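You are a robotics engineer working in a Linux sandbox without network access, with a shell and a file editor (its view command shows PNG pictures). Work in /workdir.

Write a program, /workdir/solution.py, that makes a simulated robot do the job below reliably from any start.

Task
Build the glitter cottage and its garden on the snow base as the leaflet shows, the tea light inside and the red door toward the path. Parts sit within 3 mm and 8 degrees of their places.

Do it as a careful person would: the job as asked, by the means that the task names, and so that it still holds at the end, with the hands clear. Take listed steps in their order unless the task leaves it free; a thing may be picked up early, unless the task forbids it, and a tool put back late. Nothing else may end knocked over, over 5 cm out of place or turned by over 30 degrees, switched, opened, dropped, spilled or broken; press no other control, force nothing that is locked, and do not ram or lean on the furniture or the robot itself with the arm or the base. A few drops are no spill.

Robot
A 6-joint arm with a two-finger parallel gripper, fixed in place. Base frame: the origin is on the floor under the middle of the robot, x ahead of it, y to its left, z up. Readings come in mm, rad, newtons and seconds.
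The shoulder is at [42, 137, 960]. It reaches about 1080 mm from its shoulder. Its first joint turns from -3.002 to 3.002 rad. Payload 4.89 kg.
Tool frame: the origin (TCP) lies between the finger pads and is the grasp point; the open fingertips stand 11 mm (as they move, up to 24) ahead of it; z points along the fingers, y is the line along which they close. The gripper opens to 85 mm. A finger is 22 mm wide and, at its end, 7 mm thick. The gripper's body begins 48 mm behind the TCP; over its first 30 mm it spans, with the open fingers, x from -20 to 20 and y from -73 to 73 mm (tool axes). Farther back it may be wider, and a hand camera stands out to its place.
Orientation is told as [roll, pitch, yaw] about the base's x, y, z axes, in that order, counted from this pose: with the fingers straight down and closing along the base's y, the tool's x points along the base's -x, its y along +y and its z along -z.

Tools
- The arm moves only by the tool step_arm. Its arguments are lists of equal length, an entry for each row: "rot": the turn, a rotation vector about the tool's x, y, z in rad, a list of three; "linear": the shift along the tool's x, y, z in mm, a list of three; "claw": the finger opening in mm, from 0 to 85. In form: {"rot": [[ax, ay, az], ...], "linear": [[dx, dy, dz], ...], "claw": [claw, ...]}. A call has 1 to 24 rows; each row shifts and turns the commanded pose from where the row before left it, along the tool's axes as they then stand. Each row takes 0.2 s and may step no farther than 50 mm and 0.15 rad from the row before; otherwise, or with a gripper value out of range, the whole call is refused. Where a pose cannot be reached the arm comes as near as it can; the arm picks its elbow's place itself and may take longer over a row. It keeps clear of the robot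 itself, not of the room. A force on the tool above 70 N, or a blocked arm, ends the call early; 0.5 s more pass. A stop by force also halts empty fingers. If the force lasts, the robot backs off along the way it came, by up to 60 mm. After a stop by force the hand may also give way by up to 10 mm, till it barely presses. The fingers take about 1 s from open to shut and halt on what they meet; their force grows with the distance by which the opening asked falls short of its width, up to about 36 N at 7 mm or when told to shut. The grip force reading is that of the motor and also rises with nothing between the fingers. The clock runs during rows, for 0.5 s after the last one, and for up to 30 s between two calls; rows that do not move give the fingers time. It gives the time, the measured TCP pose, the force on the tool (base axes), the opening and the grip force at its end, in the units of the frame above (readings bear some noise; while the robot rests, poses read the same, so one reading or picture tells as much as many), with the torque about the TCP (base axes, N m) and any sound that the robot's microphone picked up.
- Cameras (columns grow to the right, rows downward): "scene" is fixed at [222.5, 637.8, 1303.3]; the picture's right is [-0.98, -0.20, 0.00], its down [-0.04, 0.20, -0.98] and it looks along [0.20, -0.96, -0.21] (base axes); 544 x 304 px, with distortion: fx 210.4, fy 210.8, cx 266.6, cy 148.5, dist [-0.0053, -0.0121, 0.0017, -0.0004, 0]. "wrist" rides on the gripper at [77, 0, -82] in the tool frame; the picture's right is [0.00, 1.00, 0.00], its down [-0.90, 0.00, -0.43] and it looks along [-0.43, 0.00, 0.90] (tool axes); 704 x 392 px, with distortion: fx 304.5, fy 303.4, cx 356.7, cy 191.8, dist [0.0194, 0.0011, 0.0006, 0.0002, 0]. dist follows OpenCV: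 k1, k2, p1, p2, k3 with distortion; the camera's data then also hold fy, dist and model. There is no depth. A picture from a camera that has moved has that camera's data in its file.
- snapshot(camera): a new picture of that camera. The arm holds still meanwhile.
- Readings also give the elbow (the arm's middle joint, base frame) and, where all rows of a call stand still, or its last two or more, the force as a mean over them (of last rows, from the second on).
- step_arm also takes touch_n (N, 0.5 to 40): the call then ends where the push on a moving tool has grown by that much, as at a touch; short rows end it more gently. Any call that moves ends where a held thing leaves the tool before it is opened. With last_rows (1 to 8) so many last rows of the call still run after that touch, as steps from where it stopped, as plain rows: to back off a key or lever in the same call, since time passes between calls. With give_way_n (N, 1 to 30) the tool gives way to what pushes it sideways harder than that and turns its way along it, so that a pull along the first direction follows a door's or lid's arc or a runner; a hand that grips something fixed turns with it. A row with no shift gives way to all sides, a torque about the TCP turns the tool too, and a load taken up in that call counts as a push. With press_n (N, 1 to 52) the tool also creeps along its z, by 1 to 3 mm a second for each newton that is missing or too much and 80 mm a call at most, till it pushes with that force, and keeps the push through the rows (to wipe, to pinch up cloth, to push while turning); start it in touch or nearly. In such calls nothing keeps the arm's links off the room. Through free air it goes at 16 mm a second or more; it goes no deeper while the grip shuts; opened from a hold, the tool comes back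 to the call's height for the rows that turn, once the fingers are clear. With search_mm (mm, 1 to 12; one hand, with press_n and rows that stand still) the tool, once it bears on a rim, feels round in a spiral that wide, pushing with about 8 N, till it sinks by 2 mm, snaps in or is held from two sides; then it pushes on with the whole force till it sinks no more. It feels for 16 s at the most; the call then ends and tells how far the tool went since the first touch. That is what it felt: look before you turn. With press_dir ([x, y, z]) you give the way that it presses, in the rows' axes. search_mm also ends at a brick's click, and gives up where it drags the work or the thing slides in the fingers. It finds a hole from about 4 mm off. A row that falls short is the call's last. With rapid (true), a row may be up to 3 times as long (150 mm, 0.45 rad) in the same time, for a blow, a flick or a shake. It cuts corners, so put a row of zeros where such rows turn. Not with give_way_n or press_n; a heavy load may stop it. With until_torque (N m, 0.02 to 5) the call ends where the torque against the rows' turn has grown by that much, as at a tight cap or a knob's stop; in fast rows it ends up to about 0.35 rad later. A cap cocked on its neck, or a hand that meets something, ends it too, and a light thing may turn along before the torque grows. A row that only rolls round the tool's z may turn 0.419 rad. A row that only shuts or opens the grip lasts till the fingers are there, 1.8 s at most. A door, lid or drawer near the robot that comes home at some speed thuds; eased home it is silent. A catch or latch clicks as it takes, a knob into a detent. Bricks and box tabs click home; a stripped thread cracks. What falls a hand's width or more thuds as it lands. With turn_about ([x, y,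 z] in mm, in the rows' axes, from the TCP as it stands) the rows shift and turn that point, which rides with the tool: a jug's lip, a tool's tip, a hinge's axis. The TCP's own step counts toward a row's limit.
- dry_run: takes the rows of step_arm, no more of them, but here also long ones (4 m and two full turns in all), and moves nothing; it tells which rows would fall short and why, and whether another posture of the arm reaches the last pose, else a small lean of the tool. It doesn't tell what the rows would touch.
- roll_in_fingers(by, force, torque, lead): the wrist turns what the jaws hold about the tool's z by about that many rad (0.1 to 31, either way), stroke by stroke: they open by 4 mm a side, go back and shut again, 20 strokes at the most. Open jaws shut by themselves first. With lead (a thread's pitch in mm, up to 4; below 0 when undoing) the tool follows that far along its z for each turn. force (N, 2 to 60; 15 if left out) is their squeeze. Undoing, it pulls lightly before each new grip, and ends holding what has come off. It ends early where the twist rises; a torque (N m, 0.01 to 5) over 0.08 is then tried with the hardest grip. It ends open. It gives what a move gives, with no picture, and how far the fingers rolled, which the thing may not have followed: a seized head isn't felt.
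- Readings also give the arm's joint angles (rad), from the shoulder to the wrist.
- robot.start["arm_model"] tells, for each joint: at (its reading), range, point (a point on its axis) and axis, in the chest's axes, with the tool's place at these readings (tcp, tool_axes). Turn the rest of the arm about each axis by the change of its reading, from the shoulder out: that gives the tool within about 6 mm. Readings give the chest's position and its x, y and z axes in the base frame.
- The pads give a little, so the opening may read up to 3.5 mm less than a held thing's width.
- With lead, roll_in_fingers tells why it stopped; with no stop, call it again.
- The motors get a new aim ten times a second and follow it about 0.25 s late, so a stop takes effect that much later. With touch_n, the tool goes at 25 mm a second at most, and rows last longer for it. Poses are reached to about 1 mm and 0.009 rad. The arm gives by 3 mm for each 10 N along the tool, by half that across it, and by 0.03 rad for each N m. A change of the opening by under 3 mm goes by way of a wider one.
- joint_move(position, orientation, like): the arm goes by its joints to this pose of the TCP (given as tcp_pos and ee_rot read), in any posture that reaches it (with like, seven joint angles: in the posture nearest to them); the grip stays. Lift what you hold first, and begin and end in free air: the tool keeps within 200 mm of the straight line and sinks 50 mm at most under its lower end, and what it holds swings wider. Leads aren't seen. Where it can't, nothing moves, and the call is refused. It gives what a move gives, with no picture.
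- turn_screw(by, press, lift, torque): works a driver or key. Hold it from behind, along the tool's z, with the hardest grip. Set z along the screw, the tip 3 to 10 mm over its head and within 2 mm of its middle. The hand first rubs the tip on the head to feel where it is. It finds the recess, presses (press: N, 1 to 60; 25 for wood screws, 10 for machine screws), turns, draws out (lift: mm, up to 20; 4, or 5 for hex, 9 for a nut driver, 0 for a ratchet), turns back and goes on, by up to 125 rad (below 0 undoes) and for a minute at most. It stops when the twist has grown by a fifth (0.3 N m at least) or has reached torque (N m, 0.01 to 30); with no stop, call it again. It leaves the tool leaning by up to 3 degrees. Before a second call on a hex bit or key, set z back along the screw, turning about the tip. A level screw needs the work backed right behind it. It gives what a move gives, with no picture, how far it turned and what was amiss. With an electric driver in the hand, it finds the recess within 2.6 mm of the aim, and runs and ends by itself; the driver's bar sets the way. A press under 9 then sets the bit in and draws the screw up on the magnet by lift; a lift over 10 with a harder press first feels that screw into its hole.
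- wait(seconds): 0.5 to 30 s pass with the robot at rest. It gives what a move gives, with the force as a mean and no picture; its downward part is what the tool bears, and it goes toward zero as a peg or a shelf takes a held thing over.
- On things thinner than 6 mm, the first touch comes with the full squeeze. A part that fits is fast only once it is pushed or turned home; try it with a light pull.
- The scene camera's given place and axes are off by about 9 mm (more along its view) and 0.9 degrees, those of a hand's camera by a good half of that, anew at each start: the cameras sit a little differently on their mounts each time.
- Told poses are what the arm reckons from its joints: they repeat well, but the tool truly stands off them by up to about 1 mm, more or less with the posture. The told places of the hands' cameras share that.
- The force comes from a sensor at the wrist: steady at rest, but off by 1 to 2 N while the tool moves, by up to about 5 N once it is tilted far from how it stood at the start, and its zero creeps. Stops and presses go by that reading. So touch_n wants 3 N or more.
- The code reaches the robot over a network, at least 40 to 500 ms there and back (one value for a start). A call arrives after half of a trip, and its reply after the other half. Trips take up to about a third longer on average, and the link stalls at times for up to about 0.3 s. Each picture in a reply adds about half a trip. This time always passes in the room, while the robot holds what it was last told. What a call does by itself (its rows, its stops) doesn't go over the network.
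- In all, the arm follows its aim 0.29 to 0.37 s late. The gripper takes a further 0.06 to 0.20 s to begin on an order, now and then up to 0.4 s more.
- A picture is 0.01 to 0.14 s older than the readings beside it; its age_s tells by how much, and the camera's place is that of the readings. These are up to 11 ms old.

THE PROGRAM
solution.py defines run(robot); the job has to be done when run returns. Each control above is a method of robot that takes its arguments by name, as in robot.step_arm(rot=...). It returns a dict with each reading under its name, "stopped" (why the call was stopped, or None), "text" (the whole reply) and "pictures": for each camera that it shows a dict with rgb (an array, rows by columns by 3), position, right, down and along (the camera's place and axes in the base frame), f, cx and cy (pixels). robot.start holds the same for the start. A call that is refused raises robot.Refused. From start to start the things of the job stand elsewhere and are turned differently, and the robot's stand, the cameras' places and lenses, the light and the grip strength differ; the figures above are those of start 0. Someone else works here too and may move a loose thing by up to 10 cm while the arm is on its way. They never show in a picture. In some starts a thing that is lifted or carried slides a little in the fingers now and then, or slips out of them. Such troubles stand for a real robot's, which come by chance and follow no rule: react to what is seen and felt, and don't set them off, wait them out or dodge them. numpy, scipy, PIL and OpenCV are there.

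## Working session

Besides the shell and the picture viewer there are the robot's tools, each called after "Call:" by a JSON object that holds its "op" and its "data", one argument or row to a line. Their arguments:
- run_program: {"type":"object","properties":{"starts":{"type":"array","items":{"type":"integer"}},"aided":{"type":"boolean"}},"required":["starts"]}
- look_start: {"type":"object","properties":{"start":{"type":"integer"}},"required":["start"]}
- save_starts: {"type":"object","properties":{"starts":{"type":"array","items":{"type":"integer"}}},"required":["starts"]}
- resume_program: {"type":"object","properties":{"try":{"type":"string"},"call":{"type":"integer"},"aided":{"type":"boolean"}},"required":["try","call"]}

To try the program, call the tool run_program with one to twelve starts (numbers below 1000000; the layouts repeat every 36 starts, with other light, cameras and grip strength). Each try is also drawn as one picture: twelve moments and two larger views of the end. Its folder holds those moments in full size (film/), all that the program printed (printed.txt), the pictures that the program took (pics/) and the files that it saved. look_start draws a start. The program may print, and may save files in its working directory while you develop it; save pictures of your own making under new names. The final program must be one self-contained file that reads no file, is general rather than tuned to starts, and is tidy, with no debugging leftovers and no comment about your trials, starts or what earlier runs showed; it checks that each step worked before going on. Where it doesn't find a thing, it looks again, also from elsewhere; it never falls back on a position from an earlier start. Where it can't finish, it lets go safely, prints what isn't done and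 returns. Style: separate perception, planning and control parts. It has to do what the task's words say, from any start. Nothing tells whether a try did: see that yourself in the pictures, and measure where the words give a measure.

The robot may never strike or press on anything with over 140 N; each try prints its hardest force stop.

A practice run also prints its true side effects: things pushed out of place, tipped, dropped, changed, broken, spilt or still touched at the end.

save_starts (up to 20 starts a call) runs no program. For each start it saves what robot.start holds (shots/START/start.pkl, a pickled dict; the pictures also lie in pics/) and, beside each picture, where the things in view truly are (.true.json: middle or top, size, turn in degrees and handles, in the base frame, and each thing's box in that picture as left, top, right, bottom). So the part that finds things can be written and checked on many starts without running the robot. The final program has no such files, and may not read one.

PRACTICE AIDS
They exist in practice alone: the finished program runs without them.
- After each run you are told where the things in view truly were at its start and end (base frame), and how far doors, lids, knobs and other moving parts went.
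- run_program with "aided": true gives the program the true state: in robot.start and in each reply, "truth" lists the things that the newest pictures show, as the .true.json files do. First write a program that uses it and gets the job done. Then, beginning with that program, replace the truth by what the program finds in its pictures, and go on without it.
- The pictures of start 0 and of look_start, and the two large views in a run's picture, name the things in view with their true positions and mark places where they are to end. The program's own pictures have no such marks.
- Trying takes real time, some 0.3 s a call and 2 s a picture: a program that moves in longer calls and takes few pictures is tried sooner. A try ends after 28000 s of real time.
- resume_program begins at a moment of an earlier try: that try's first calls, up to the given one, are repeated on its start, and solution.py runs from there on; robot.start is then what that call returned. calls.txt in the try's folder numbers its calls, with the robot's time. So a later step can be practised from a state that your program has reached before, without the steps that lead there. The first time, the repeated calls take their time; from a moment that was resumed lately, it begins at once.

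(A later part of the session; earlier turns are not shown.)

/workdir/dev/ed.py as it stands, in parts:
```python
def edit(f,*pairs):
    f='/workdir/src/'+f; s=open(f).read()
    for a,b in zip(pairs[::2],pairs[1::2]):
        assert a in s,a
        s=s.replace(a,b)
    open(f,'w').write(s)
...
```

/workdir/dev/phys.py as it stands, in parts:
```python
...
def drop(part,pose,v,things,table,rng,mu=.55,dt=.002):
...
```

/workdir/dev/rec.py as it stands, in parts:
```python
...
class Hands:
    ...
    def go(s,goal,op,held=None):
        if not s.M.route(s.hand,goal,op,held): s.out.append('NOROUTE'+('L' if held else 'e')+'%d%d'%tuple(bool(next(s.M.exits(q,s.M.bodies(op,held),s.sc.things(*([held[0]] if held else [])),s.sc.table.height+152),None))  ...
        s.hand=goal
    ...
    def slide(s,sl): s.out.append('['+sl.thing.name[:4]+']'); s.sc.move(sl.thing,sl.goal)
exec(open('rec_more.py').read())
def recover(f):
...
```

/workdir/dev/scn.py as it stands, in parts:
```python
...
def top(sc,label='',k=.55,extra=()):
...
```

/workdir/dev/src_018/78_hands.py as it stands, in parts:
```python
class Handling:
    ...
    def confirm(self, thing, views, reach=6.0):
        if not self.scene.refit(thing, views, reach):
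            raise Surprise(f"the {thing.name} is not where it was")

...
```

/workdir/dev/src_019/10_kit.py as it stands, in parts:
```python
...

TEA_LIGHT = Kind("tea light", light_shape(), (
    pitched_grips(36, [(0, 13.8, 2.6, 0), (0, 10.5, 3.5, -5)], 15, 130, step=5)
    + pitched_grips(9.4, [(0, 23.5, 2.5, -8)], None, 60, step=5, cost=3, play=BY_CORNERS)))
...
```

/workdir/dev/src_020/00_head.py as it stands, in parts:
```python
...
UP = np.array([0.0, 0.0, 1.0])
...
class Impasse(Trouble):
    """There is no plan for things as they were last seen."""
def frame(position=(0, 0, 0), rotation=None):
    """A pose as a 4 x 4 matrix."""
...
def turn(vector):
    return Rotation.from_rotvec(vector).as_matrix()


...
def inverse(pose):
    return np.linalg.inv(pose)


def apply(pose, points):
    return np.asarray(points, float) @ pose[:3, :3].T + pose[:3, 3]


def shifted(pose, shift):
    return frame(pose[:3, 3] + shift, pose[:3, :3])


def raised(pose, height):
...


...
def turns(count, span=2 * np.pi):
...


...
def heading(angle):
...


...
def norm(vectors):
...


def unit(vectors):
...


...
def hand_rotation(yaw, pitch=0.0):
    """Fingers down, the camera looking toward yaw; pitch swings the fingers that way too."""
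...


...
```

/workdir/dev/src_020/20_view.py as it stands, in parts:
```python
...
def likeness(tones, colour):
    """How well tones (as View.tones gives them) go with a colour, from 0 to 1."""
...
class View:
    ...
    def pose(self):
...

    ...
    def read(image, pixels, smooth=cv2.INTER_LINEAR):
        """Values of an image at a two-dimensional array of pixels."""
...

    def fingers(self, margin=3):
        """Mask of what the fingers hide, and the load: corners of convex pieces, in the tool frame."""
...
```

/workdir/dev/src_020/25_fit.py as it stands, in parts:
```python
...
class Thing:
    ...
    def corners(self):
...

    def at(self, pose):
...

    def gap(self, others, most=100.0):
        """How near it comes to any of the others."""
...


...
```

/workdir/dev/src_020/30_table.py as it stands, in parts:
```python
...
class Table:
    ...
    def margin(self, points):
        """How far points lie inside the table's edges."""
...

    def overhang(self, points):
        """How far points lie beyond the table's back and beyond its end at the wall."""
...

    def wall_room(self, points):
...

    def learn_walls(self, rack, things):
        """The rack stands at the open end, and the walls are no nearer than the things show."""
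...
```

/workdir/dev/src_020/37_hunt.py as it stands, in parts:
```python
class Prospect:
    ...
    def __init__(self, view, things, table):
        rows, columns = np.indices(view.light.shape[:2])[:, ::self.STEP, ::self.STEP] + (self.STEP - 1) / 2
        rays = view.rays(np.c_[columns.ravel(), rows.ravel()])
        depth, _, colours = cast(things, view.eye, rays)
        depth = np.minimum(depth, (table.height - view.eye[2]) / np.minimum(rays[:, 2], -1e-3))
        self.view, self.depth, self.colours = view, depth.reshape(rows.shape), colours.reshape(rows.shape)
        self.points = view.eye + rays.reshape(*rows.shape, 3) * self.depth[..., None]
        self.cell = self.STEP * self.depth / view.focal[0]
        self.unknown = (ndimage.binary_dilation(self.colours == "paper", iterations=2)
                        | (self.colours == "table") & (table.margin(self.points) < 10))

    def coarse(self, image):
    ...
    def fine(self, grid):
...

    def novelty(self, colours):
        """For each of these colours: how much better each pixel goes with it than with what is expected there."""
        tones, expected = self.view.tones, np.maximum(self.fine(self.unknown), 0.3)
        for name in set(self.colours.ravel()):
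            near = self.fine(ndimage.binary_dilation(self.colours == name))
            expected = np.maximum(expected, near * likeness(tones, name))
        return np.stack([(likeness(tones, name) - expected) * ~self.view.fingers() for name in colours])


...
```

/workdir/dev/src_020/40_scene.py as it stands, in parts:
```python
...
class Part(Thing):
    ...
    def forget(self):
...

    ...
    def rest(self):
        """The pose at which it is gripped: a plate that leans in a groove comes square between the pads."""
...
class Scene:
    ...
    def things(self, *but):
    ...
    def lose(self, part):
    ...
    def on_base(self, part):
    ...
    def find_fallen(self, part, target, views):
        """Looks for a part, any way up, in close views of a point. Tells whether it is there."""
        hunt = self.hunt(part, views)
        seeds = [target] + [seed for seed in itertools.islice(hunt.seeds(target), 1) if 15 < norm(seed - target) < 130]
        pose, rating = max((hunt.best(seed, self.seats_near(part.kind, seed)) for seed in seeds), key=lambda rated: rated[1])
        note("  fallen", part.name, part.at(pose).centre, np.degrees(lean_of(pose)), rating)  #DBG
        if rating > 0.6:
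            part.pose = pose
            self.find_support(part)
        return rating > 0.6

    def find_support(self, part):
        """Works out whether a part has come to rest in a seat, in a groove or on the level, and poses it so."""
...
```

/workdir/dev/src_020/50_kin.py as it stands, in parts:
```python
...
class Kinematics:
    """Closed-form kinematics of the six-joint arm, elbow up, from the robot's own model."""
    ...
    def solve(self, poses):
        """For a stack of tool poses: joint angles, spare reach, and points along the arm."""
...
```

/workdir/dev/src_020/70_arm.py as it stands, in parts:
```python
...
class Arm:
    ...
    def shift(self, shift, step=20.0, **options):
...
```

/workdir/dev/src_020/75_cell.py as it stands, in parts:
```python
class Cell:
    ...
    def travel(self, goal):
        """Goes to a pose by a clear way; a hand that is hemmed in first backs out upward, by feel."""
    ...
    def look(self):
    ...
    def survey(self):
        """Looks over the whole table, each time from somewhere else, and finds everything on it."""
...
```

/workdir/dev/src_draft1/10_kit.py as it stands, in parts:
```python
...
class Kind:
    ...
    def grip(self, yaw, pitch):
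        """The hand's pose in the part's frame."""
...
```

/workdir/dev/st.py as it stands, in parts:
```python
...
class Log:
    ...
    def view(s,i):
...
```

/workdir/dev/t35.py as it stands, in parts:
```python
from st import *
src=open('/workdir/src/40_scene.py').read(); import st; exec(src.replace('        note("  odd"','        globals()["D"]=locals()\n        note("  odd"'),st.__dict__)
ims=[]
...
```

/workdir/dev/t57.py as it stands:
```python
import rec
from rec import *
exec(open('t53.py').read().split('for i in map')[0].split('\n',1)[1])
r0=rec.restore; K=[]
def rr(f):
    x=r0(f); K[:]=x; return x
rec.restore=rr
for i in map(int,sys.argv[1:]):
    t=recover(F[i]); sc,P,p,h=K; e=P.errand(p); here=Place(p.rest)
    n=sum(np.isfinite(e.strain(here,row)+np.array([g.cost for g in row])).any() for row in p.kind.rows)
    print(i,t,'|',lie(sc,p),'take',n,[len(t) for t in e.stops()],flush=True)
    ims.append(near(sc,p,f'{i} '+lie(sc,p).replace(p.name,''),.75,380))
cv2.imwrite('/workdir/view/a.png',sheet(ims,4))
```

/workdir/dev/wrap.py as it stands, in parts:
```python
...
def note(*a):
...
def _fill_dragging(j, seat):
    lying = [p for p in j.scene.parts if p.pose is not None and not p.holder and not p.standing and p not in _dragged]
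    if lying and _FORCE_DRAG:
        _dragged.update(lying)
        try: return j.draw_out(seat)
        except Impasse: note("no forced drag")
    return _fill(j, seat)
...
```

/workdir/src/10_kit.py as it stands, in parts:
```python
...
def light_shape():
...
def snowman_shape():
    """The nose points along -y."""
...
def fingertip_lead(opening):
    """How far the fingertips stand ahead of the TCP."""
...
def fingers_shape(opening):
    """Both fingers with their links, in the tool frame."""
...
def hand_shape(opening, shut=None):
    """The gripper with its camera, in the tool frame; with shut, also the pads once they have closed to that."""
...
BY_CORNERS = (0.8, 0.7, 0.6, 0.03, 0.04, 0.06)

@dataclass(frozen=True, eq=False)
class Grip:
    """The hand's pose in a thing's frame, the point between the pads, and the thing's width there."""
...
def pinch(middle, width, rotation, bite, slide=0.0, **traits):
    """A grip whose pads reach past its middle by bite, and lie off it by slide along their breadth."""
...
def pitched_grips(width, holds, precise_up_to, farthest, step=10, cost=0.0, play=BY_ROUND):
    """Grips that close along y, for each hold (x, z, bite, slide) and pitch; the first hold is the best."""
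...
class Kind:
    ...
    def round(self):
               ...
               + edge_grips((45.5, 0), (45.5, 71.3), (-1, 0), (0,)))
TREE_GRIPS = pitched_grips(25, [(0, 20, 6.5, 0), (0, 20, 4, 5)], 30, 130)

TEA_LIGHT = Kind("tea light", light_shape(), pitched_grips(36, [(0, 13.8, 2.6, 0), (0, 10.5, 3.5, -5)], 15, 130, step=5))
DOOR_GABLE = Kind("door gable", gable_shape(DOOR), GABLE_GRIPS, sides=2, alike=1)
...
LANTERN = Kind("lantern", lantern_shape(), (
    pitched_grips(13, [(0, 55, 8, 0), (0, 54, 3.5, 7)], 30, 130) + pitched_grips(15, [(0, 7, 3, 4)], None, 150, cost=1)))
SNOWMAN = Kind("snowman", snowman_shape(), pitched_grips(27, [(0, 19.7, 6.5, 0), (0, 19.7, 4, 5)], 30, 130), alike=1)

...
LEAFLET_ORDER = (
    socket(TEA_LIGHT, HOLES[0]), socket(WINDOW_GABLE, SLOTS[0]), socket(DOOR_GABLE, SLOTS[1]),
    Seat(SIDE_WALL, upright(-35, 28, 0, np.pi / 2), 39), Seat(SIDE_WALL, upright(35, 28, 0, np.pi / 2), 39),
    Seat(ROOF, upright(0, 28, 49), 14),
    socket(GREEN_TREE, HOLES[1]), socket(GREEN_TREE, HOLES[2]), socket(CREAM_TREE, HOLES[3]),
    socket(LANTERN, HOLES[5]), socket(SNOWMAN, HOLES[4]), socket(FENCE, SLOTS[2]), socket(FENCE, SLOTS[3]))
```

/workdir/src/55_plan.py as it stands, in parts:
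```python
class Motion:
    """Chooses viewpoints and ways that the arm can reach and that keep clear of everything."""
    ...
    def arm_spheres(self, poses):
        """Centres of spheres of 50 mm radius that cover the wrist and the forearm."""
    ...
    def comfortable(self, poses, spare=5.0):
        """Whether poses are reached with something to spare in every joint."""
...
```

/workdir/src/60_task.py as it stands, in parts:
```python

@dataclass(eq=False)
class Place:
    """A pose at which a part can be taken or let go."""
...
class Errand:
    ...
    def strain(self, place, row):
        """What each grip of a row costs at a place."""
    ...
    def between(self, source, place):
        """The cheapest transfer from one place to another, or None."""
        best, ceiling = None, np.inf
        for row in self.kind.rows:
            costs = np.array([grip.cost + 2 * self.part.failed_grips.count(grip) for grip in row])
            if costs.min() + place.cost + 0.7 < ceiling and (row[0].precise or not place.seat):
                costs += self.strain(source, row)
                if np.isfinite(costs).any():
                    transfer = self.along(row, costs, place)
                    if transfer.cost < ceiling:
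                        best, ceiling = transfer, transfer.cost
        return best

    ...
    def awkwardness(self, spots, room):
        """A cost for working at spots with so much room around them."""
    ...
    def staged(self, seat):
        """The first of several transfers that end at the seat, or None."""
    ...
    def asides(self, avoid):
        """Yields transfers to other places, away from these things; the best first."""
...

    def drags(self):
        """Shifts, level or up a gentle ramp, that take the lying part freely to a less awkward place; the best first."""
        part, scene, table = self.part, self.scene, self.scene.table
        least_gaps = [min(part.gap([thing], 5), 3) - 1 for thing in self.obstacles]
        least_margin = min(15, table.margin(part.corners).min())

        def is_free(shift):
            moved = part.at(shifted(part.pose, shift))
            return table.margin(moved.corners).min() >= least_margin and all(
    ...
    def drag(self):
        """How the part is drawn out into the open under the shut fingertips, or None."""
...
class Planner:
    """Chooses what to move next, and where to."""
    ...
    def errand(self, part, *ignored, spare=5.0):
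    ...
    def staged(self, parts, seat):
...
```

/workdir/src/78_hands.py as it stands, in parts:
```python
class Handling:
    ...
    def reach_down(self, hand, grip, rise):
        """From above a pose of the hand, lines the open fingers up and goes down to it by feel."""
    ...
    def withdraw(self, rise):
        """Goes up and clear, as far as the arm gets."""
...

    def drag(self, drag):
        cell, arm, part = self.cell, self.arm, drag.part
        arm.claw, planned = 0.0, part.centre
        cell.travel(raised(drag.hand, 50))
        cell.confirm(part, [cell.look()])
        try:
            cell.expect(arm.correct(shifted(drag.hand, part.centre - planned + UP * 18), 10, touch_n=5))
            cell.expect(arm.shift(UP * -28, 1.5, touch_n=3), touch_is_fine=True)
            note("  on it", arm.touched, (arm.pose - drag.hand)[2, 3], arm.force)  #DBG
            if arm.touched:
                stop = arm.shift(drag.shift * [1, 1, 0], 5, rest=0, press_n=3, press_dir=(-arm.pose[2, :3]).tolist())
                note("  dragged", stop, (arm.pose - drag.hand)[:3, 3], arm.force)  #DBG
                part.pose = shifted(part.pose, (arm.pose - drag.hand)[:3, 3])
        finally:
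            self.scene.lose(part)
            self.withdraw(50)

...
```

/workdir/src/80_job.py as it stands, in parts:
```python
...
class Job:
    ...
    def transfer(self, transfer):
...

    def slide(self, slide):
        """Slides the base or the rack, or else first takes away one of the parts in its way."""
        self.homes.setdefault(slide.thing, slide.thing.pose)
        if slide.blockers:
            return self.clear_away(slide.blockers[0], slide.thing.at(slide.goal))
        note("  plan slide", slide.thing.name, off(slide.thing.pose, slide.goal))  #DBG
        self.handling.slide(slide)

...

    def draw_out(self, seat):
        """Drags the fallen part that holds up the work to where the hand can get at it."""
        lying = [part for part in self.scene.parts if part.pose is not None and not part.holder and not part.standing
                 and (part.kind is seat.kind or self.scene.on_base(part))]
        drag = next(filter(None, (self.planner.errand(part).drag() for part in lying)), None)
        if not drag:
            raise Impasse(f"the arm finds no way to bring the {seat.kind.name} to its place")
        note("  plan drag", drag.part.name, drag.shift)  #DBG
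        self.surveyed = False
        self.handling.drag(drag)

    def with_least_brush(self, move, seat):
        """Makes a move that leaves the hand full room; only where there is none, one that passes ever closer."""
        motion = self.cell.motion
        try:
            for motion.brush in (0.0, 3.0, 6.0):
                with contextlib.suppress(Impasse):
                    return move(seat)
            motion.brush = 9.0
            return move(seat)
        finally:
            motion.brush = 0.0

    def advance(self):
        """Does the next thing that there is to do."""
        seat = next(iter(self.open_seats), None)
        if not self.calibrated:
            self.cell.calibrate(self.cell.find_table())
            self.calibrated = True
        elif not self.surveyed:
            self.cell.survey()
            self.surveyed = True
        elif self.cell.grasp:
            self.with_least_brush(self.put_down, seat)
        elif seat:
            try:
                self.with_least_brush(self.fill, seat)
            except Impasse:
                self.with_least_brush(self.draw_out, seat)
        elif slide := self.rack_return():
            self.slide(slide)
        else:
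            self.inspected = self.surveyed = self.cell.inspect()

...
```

View /workdir/view/a.png

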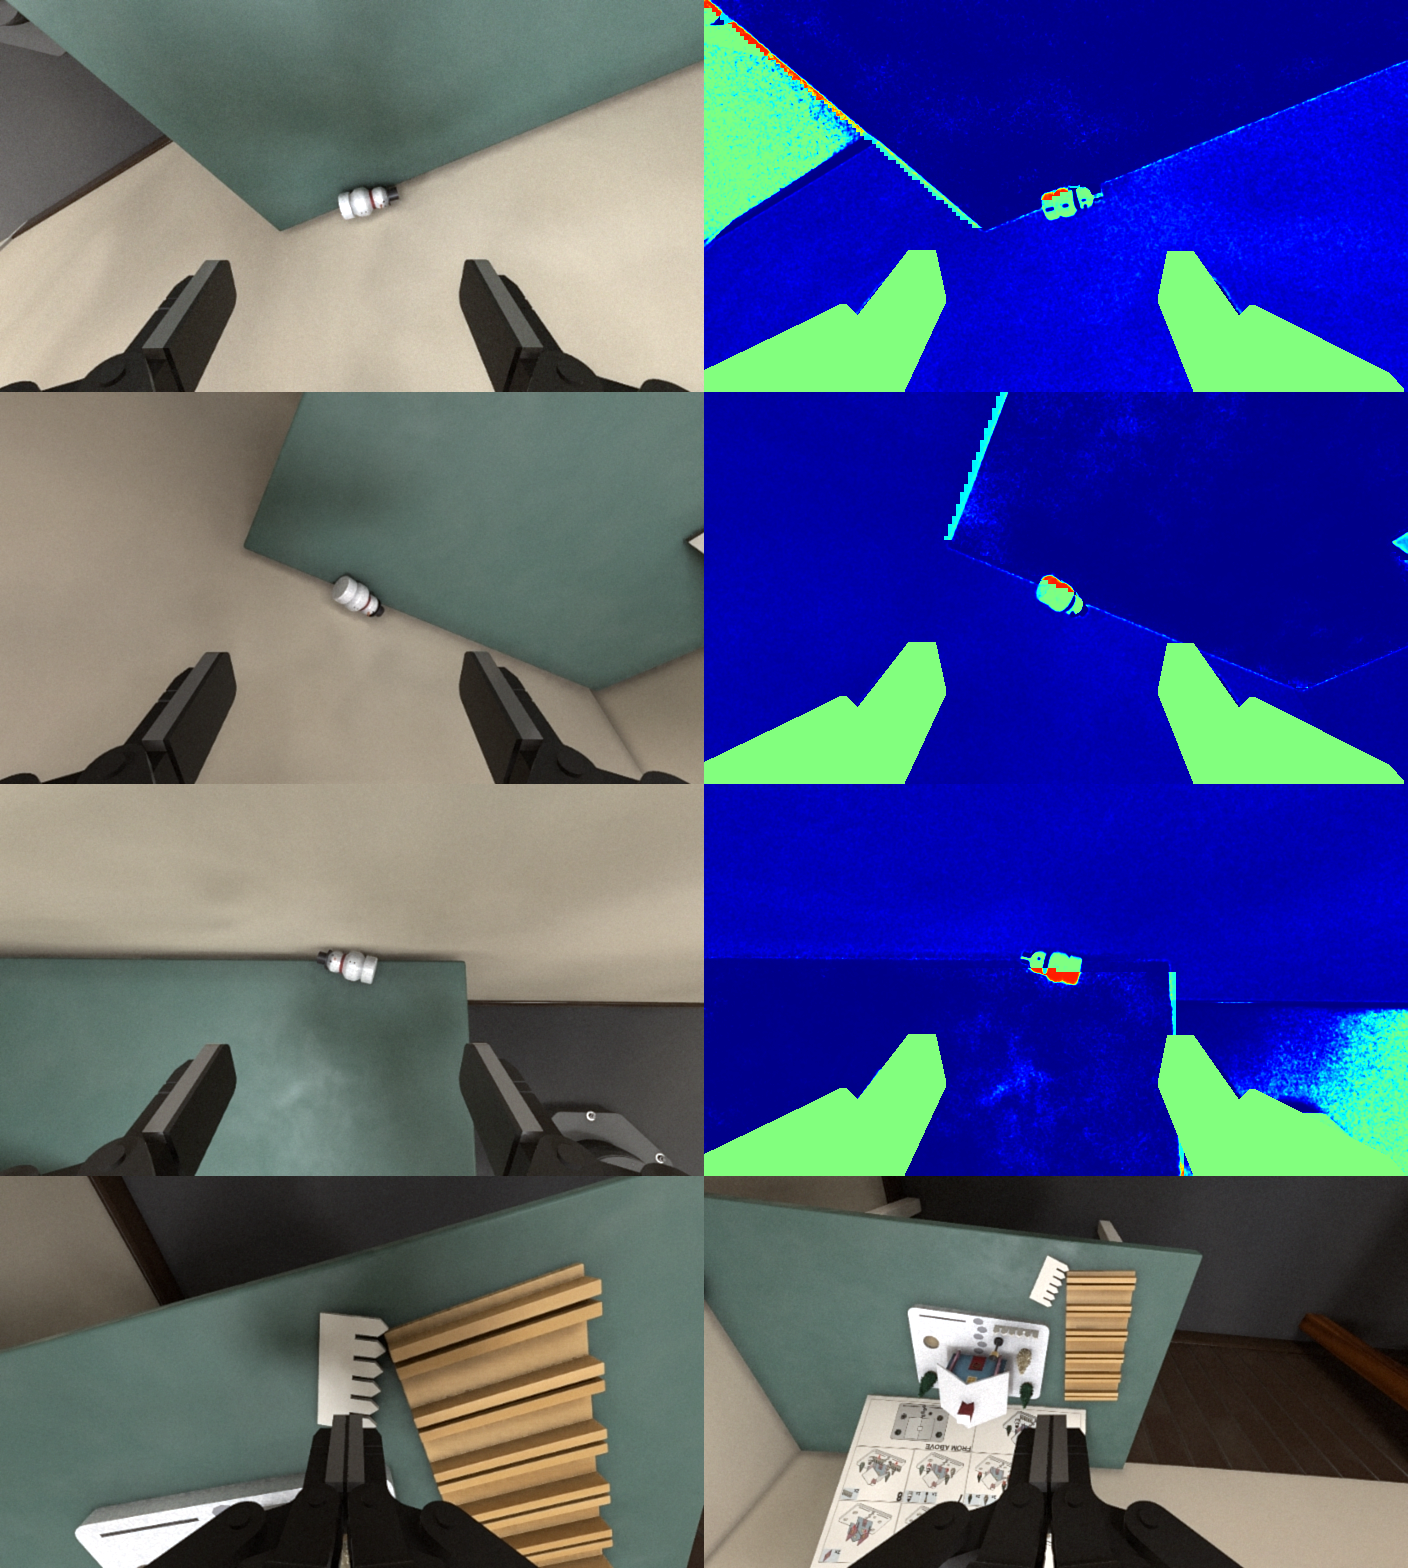

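```bash
cd /workdir/dev; grep -h DRAG r0.log r1.log | awk '{print $1}' | tr '\n' ','; cat > e.py <<'E'
from ed import *
edit('37_hunt.py','''        self.unknown = (ndimage.binary_dilation(self.colours == "paper", iterations=2)
                        | (self.colours == "table") & (table.margin(self.points) < 10))
''','''        self.wall = (self.colours == "table") & (table.overhang(self.points).max(-1) > -10)
        self.unknown = (ndimage.binary_dilation(self.colours == "paper", iterations=2)
                        | (self.colours == "table") & (table.margin(self.points) < 10) & ~self.wall)
''','''        return np.stack([(likeness(tones, name) - expected) * ~self.view.fingers() for name in colours])
''','''        wall, bare_wall = self.fine(self.wall), tones.copy()
        if wall.any():
            bare_wall[..., :2] = np.median(tones[wall > 0], axis=0)[:2]
        return np.stack([(likeness(tones, name) - np.maximum(expected, np.minimum(1, 2 * wall * likeness(bare_wall, name))))
                         * ~self.view.fingers() for name in colours])
''')
edit('10_kit.py','''@dataclass(frozen=True, eq=False)
class Kind:''','''def end_grips(length):
    """Grips on a round part that lies against something, between its foot and its top."""
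    return [pinch((0, 0, length / 2), length, np.array([[0, 0, 1], [side, 0, 0], [0, side, 0]]), bite, cost=4, play=BY_CORNERS)
            for side in (-1, 1) for bite in (4, 1.5)]


@dataclass(frozen=True, eq=False)
class Kind:''',
'''[(0, 20, 6.5, 0), (0, 20, 4, 5)], 30, 130)''','''[(0, 20, 6.5, 0), (0, 20, 4, 5)], 30, 130) + end_grips(66)''',
'''TEA_LIGHT = Kind("tea light", light_shape(), pitched_grips(36, [(0, 13.8, 2.6, 0), (0, 10.5, 3.5, -5)], 15, 130, step=5))''',
'''TEA_LIGHT = Kind("tea light", light_shape(), (
    pitched_grips(36, [(0, 13.8, 2.6, 0), (0, 10.5, 3.5, -5)], 15, 130, step=5) + end_grips(34.5)))''',
'''pitched_grips(15, [(0, 7, 3, 4)], None, 150, cost=1)))''','''pitched_grips(15, [(0, 7, 3, 4)], None, 150, cost=1)
    + end_grips(64.3)))''',
'''SNOWMAN = Kind("snowman", snowman_shape(), pitched_grips(27, [(0, 19.7, 6.5, 0), (0, 19.7, 4, 5)], 30, 130), alike=1)''',
'''SNOWMAN = Kind("snowman", snowman_shape(), alike=1, grips=(
    pitched_grips(27, [(0, 19.7, 6.5, 0), (0, 19.7, 4, 5)], 30, 130) + end_grips(54)))''')

between('60_task.py','    def drags(self)','@dataclass\nclass Slide','''    def shifts(self):
        """Level shifts that take the lying part freely to a less awkward place; the best first."""
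        part, scene, table = self.part, self.scene, self.scene.table
        least_gaps = [min(part.gap([thing], 5), 3) - 1 for thing in self.obstacles]
        least_margin = min(15, table.margin(part.corners).min())

        def is_free(shift):
            moved = part.at(shifted(part.pose, shift))
            return table.margin(moved.corners).min() >= least_margin and all(
                moved.gap([thing], 5) >= least for thing, least in zip(self.obstacles, least_gaps))

        def cost_at(shift):
            centre = part.centre + shift
            floor = scene.floor(centre[None])[0]
            lying = part.at(shifted(part.pose, shift + UP * (floor - part.corners[:, 2].min())))
            others = [thing for thing in self.obstacles if thing is not scene.base or floor != scene.base.pose[2, 3]]
            room = min(lying.gap(others, 60), table.margin(lying.corners).min() - 10)
            far = norm((centre - self.motion.kinematics.origin)[:2])
            return self.awkwardness(centre, room + 8) + (room < 1) + norm(shift) / 300 + max(far - 900, 0) / 20

        options = [shift for angle in turns(24) for shift in list(
            itertools.takewhile(is_free, np.outer(np.arange(8, 200, 8), heading(angle))))[1::2]]
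        costs, present = np.array([cost_at(shift) for shift in options]), cost_at(0 * UP)
        return [options[index] for index in costs.argsort() if costs[index] < present - 0.3]

    def push_by(self, shift):
        """How the shut fingers get behind the part, low enough to catch its rim, and push it by a shift; or None."""
        part, way, shape = self.part, unit(shift), hand_shape(0)
        skin = apply(part.pose, part.solid.skin[0])
        skin = skin[abs((skin - part.centre) @ np.cross(UP, way)) < 9]
        rim = skin[skin @ way < (skin @ way).min() + 5]
        behind = part.centre + way * ((rim - part.centre) @ way).min() - 5 * way
        outward = unit((behind - self.motion.kinematics.origin) * [1, 1, 0])
        floors = self.scene.floor(np.linspace(behind - 15 * way, behind + shift, 20))
        hands = []
        for lean, yaw in itertools.product((0, 0.25, 0.5), turns(4) + np.arctan2(way[1], way[0])):
            rotation = turn(np.cross(outward, UP) * lean) @ hand_rotation(yaw)
            tips = fingers_shape(0).corners @ rotation.T
            tips = tips[tips[:, 2] < tips[:, 2].min() + 13]
            offset = tips.mean(0) + way * ((tips - tips.mean(0)) @ way).max()
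            height = max(floors.max() + 0.8, rim[:, 2].min() - 3)
            hands += [frame(np.r_[(behind - offset)[:2], height - tips[:, 2].min()], rotation)] * int(height < rim[:, 2].max() - 1.2)
        if not hands:
            return None
        costs = 2 * np.array(hands)[:, 2, 2] + self.motion.strain(hands, shape, (0, 20, 50), self.obstacles + [part])
        for share in np.linspace(0.2, 1, 5) if np.isfinite(costs).any() else ():
            costs += self.motion.strain([shifted(hand, share * shift) for hand in hands], shape, (0, 30), self.obstacles) / 5
        hand = inverse(part.pose) @ hands[costs.argmin()]
        return Push(part, Grip(hand, apply(hand, UP * fingertip_lead(0)), 0), shift) if np.isfinite(costs.min()) else None

    def push(self):
        return next(filter(None, map(self.push_by, self.shifts())), None)


@dataclass
class Push:
    """A part that lies where no grip gets at it, the shut hand behind it, and the shift that frees it."""
    part: Part
    grip: Grip
    shift: np.ndarray


''')
between('78_hands.py','    def drag(self, drag)','    def slide(self, slide)','''    def push(self, push):
        """Pushes a part along; where it ends is left to the next survey."""
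        cell, arm, part = self.cell, self.arm, push.part
        arm.claw = 0.0
        cell.travel(raised(part.pose @ push.grip.pose, 50))
        cell.confirm(part, [cell.look()])
        try:
            self.reach_down(part.pose @ push.grip.pose, push.grip, 50)
            start = arm.pose
            stop = arm.shift(push.shift + 5 * unit(push.shift), 5, touch_n=5)
            note("  pushed", stop, (arm.pose - start)[:3, 3], arm.force)  #DBG
            part.pose = shifted(part.pose, (arm.pose - start)[:3, 3])
            arm.shift(-3 * unit(push.shift))
        finally:
            self.scene.lose(part)
            self.withdraw(50)

''')
edit('78_hands.py','            stop = arm.shift(push.shift','            arm.shift(push.shift','note("  pushed", stop,','note("  pushed", arm.touched,')
edit('80_job.py','def draw_out(self, seat):\n        """Drags the','def push_out(self, seat):\n        """Pushes the',
'drag = next(filter(None, (self.planner.errand(part).drag()','push = next(filter(None, (self.planner.errand(part).push()','if not drag:','if not push:',
'note("  plan drag", drag.part.name, drag.shift)','note("  plan push", push.part.name, push.shift)','self.handling.drag(drag)','self.handling.push(push)','self.draw_out','self.push_out')
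for f in ('rec.py','wrap.py'):
    s=open(f).read().replace('draw_out','push_out'); open(f,'w').write(s)
open('rec_more.py','w').write('''
def _push(s,d):
    p=d.part; sc=s.sc; H=p.pose@d.grip.pose; s.out.append('PUSH%.0f'%norm(d.shift)); s.go(raised(H,50),0); s.hand=raised(shifted(H,d.shift),50)
    q=drop(p,raised(shifted(p.pose,d.shift),.5),(0,0,0),sc.things(p),sc.table,s.rng); p.forget(); p.pose=q; sc.find_support(p)
Hands.push=_push
''')
E
python e.py; cd ..; sh dev/build.sh; cd dev; export OMP_NUM_THREADS=1
A=$(grep -h DRAG r0.log | awk '{print $1}' | tr '\n' ','); B=$(grep -h DRAG r1.log | awk '{print $1}' | tr '\n' ',')
(timeout 560 python rec.py "[$A]" > x0.log 2>&1 &
timeout 560 python rec.py "[$B]" > x1.log 2>&1; wait); cat x0.log x1.log | cut -c1-150
```

```text
28,56,94,146,162,190,218,258,268,304,362,368,59,133,203,217,231,277,287,311,441,3067 solution.py
28 2 window gable a40 z0 r939 11s PUSH64 PUSH32 FAIL
56 4 door gable a0 z15 r950 35s PUSH32 FAIL
94 6 fence a5 z10 r797 3s PUSH32 FAIL
146 10 fence a0 z0 r670 4s FAIL
162 12 window gable a25 z14 r985 4s PUSH32 E19>0T E45>46R 62>30S
190 14 window gable a11 z-3 r989 2s FAIL
218 16 door gable a10 z6 r959 1s FAIL
258 19 window gable a21 z14 r1022 3s FAIL
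Traceback (most recent call last):
  File "/workdir/dev/rec.py", line 42, in <module>
    if i<len(F): print(i,F[i]['layout'],recover(F[i]) if F[i]['pose'] is not None else 'FLOOR %s'%LEAFLET_ORDER[F[i]['part']].kind.name,flush=True)
                                        ~~~~~~~^^^^^^
  File "/workdir/dev/rec.py", line 34, in recover
    try: j.with_least_brush(j.fill,j.open_seats[0])
         ~~~~~~~~~~~~~~~~~~^^^^^^^^^^^^^^^^^^^^^^^^
  File "/workdir/src/80_job.py", line 111, in with_least_brush
    return move(seat)
  File "/workdir/src/80_job.py", line 86, in fill
    transfer = transfer or planner.staged(parts, seat) or next(filter(None, (planner.unblocking(part, seat) for part in parts)), None)
                           ~~~~~~~~~~~~~~^^^^^^^^^^^^^
  File "/workdir/src/60_task.py", line 248, in staged
    return next(filter(None, (self.errand(part).staged(seat) for part in parts)), None)
  File "/workdir/src/60_task.py", line 248, in <genexpr>
    return next(filter(None, (self.errand(part).staged(seat) for part in parts)), None)
                              ~~~~~~~~~~~~~~~~~~~~~~~~^^^^^^
  File "/workdir/src/60_task.py", line 142, in staged
    for transfer in sorted(filter(None, (self.between(here, stop) for stop in stops)), key=lambda t: t.cost):
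                    ~~~~~~^^^^^^^^^^^^^^^^^^^^^^^^^^^^^^^^^^^^^^^^^^^^^^^^^^^^^^^^^^^^^^^^^^^^^^^^^^^^^^^^^^
  File "/workdir/src/60_task.py", line 142, in <genexpr>
    for transfer in sorted(filter(None, (self.between(here, stop) for stop in stops)), key=lambda t: t.cost):
                                         ~~~~~~~~~~~~^^^^^^^^^^^^
  File "/workdir/src/60_task.py", line 67, in between
    costs += self.strain(source, row)
numpy._core._exceptions._UFuncOutputCastingError: Cannot cast ufunc 'add' output from dtype('float64') to dtype('int64') with casting rule 'same_kind'
59 4 roof a132 z-1 r849 7s PUSH32 16>16T 36>61T 0>0S
133 9 fence a5 z-3 r790 7s PUSH64 FAIL
203 15 window gable a0 z14 r925 4s PUSH16 PUSH16 FAIL
217 16 window gable a11 z2 r949 1s FAIL
231 17 window gable a32 z-3 r941 5s PUSH16 FAIL
Traceback (most recent call last):
  File "/workdir/dev/rec.py", line 42, in <module>
    if i<len(F): print(i,F[i]['layout'],recover(F[i]) if F[i]['pose'] is not None else 'FLOOR %s'%LEAFLET_ORDER[F[i]['part']].kind.name,flush=True)
                                        ~~~~~~~^^^^^^
  File "/workdir/dev/rec.py", line 34, in recover
    try: j.with_least_brush(j.fill,j.open_seats[0])
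         ~~~~~~~~~~~~~~~~~~^^^^^^^^^^^^^^^^^^^^^^^^
  File "/workdir/src/80_job.py", line 111, in with_least_brush
    return move(seat)
  File "/workdir/src/80_job.py", line 86, in fill
    transfer = transfer or planner.staged(parts, seat) or next(filter(None, (planner.unblocking(part, seat) for part in parts)), None)
                           ~~~~~~~~~~~~~~^^^^^^^^^^^^^
  File "/workdir/src/60_task.py", line 248, in staged
    return next(filter(None, (self.errand(part).staged(seat) for part in parts)), None)
  File "/workdir/src/60_task.py", line 248, in <genexpr>
    return next(filter(None, (self.errand(part).staged(seat) for part in parts)), None)
                              ~~~~~~~~~~~~~~~~~~~~~~~~^^^^^^
  File "/workdir/src/60_task.py", line 142, in staged
    for transfer in sorted(filter(None, (self.between(here, stop) for stop in stops)), key=lambda t: t.cost):
                    ~~~~~~^^^^^^^^^^^^^^^^^^^^^^^^^^^^^^^^^^^^^^^^^^^^^^^^^^^^^^^^^^^^^^^^^^^^^^^^^^^^^^^^^^
  File "/workdir/src/60_task.py", line 142, in <genexpr>
    for transfer in sorted(filter(None, (self.between(here, stop) for stop in stops)), key=lambda t: t.cost):
                                         ~~~~~~~~~~~~^^^^^^^^^^^^
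  File "/workdir/src/60_task.py", line 67, in between
    costs += self.strain(source, row)
numpy._core._exceptions._UFuncOutputCastingError: Cannot cast ufunc 'add' output from dtype('float64') to dtype('int64') with casting rule 'same_kind'
```

```bash
cd /workdir/dev; cat > e.py <<'E'
from ed import *
edit('60_task.py','self.part.failed_grips.count(grip) for grip in row])','self.part.failed_grips.count(grip) for grip in row], float)')
E
python e.py; cd ..; sh dev/build.sh; cd dev; export OMP_NUM_THREADS=1
(timeout 560 python rec.py "[268,304,362,368]" > x0.log 2>&1 &
timeout 560 python rec.py "[277,287,311,441,334]" > x1.log 2>&1; wait); cat x0.log x1.log | cut -c1-150; timeout 300 python t57.py 146 56 190 217 218 258 203 28
```

```text
3067 solution.py
268 19 snowman a99 z-3 r888 6s FAIL
304 22 green tree a104 z0 r835 9s PUSH144 44>30T 50>40T 10>10S
362 26 cream tree a104 z0 r655 10s PUSH112 34>20T 41>50T 10>10S
368 27 window gable a20 z13 r861 3s FAIL
277 20 green tree a89 z0 r704 12s PUSH176 14>0T 51>40T 10>10S
287 21 door gable a44 z15 r793 4s PUSH48 E17>20T E45>46R 62>30S
311 22 fence a0 z15 r731 22s PUSH32 PUSH16 FAIL
441 32 cream tree a41 z-1 r734 9s FAIL
334 24 green tree a104 z0 r779 82s FAIL
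146 fence a0 z0 r670 7s FAIL | fence a0 z0 r670 take 0 [5, 5, 32]
56 door gable a0 z15 r950 34s PUSH32 FAIL | door gable a0 z16 r919 take 0 [2, 2, 32]
190 window gable a11 z-3 r989 2s FAIL | window gable a11 z-3 r989 take 0 [1, 1, 32]
217 window gable a11 z2 r949 1s FAIL | window gable a11 z2 r949 take 0 [1, 1, 32]
218 door gable a10 z6 r959 1s FAIL | door gable a10 z6 r959 take 0 [2, 2, 24]
258 window gable a21 z14 r1022 2s FAIL | window gable a21 z14 r1022 take 0 [1, 1, 32]
203 window gable a0 z14 r925 4s PUSH16 PUSH16 FAIL | window gable a0 z14 r909 take 0 [1, 1, 32]
28 window gable a40 z0 r939 7s PUSH64 PUSH32 FAIL | window gable a25 z0 r900 take 0 [1, 1, 32]
```

View /workdir/view/a.png

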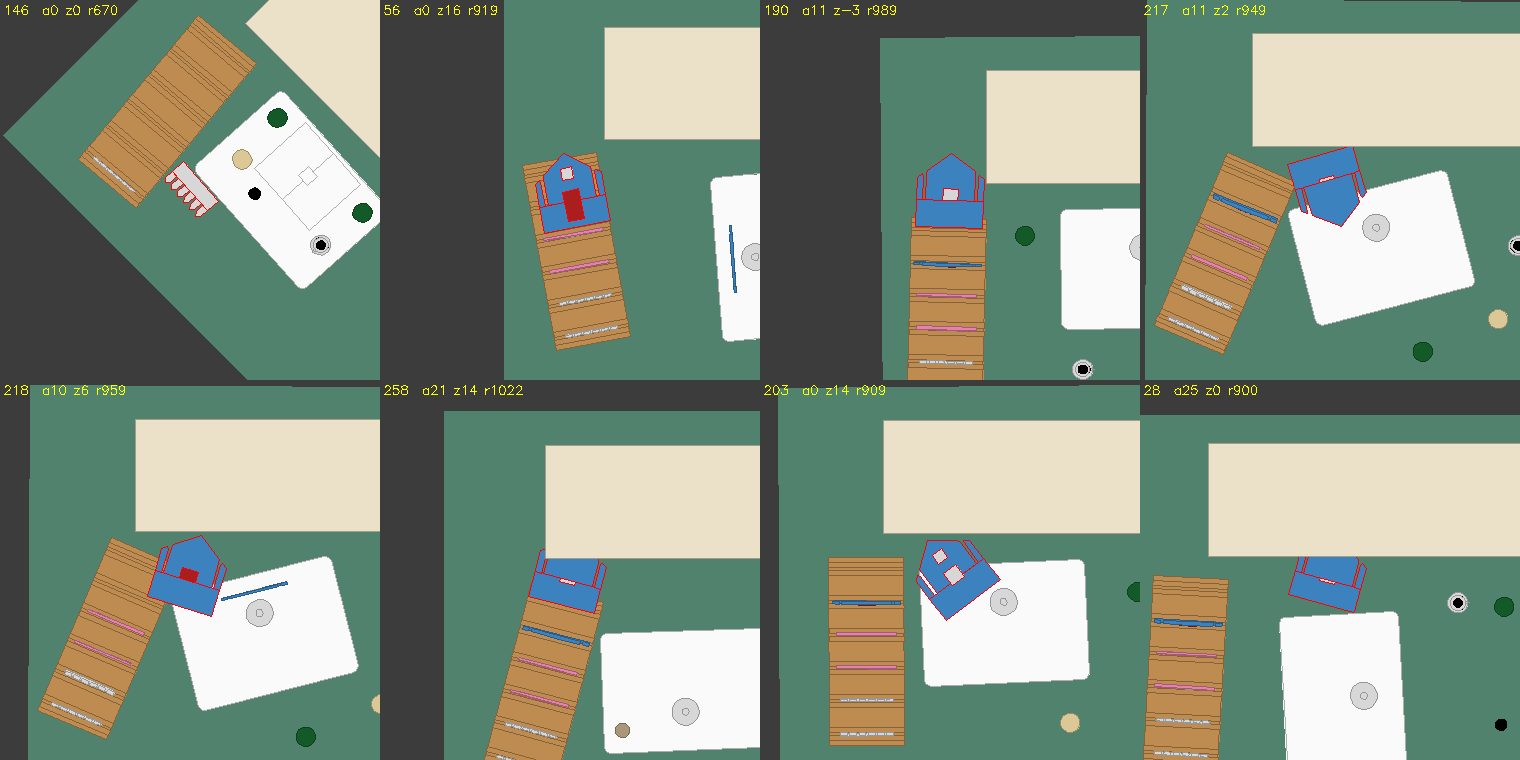

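```bash
cd /workdir/dev; cat > e.py <<'E'
from ed import *
between('80_job.py','    def push_out(self','    def with_least_brush','''    def dislodge(self, seat):
        """Carries or else pushes the fallen part that holds up the work to somewhere else, to plan anew from there."""
        errands = [self.planner.errand(part) for part in self.scene.parts if part.pose is not None
                   and not (part.holder or part.standing) and (part.kind is seat.kind or self.scene.on_base(part))]
        if transfer := next((transfer for errand in errands for transfer in errand.asides([])), None):
            return self.transfer(transfer)
        push = next(filter(None, (errand.push() for errand in errands)), None)
        if not push:
            raise Impasse(f"the arm finds no way to bring the {seat.kind.name} to its place")
        note("  plan push", push.part.name, push.shift)  #DBG
        self.surveyed = False
        self.handling.push(push)

''')
edit('80_job.py','self.push_out','self.dislodge')
s=open('rec.py').read().replace('push_out','dislodge'); open('rec.py','w').write(s)
s=open('wrap.py').read().replace('''        try: return j.push_out(seat)
        except Impasse: note("no forced drag")
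''','''        push = j.planner.errand(lying[0]).push(); note("  plan push", push and push.shift)
        if push: j.surveyed = False; return j.handling.push(push)
'''); open('wrap.py','w').write(s)
E
python e.py; cd ..; sh dev/build.sh; cd dev; export OMP_NUM_THREADS=1
cat > t58.py <<'E'
import st
from st import *
L=Log('021_start10'); V=[L.view(i) for i in (627,629,632)]; sc=L.scene(632); p=[q for q in sc.parts if q.kind is SNOWMAN][0]
st.ECHO=True
print(sc.find_fallen(p,np.array([122.5,-876,754]),V))
M=Motion(Kinematics(L.R.start),sc); P=Planner(M); seat=[s for s in LEAFLET_ORDER if s.kind is SNOWMAN][0]
print(sc.table.wall_gaps, sc.table.wall_room(p.corners).min())
for M.brush in (0,3):
    e=P.errand(p); here=Place(p.rest)
    print([(row[0].width,np.isfinite(e.strain(here,row)+np.array([g.cost for g in row])).sum()) for row in p.kind.rows if row[0].width>30]); t=e.staged(seat); print(t and (t.grip.width,t.cost))
d=e.push(); print(d and d.shift)
E
(timeout 400 python rec.py "[334,441]" > x0.log 2>&1 & timeout 400 python t58.py; wait); cat x0.log
```

```text
3069 solution.py
   hunted [ 123.32 -889.56  760.85] 93.75 0.76 143.92 0.31
  fallen snowman [ 123.32 -889.56  760.85] 93.75 1.00
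True
[-4. -4.] -11.805030523908613
[(54, np.int64(0)), (54, np.int64(0)), (54, np.int64(0)), (54, np.int64(0))]
None
[(54, np.int64(0)), (54, np.int64(0)), (54, np.int64(0)), (54, np.int64(0))]
None
None
334 24 green tree a104 z0 r779 89s 26>40T 0>0T 31>60T 10>10S
441 32 cream tree a41 z-1 r734 12s FAIL
```

```bash
cd /workdir/dev; cat > e.py <<'E'
from ed import *
edit('40_scene.py','''            self.find_support(part)
        return rating''','''            self.find_support(part)
            self.table.learn_walls(self.rack, [part])
        return rating''')
E
python e.py; cd ..; sh dev/build.sh; cd dev; export OMP_NUM_THREADS=1; timeout 400 python t58.py
```

```text
3070 solution.py
   hunted [ 123.32 -889.56  760.85] 93.75 0.76 143.92 0.31
  fallen snowman [ 123.32 -889.56  760.85] 93.75 1.00
True
[-4.  8.] 0.19496947609138715
[(54, np.int64(0)), (54, np.int64(0)), (54, np.int64(0)), (54, np.int64(0))]
None
[(54, np.int64(0)), (54, np.int64(0)), (54, np.int64(0)), (54, np.int64(0))]
None
None
```

```bash
cd /workdir/dev; cat >> t58.py <<'E'
M.brush=0
for row in p.kind.rows:
    if row[0].width>30 and row[0].pose[0,1]>0:
        sh=hand_shape(row[0].ajar,54)
        for g in row:
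            H=p.rest@g.pose
            if H[2,2]<-.7:
                C=apply(H,sh.corners); print(g.cost,np.degrees(np.arccos(-H[2,2])).round(),M.comfortable(H)[0],M.kinematics.solve(H)[1].round(),'wall',sc.table.wall_room(C).min().round(1),'arm',(sc.table.wall_room(M.arm_spheres(H[None])).min()-50).round(),'floor',(C[:,2].min()-sc.table.height).round(1))
E
timeout 400 python t58.py | tail -22
```

```text
   hunted [ 123.32 -889.56  760.85] 93.75 0.76 143.92 0.31
  fallen snowman [ 123.32 -889.56  760.85] 93.75 1.00
True
[-4.  8.] 0.19496947609138715
[(54, np.int64(0)), (54, np.int64(0)), (54, np.int64(0)), (54, np.int64(0))]
None
[(54, np.int64(0)), (54, np.int64(0)), (54, np.int64(0)), (54, np.int64(0))]
None
None
```

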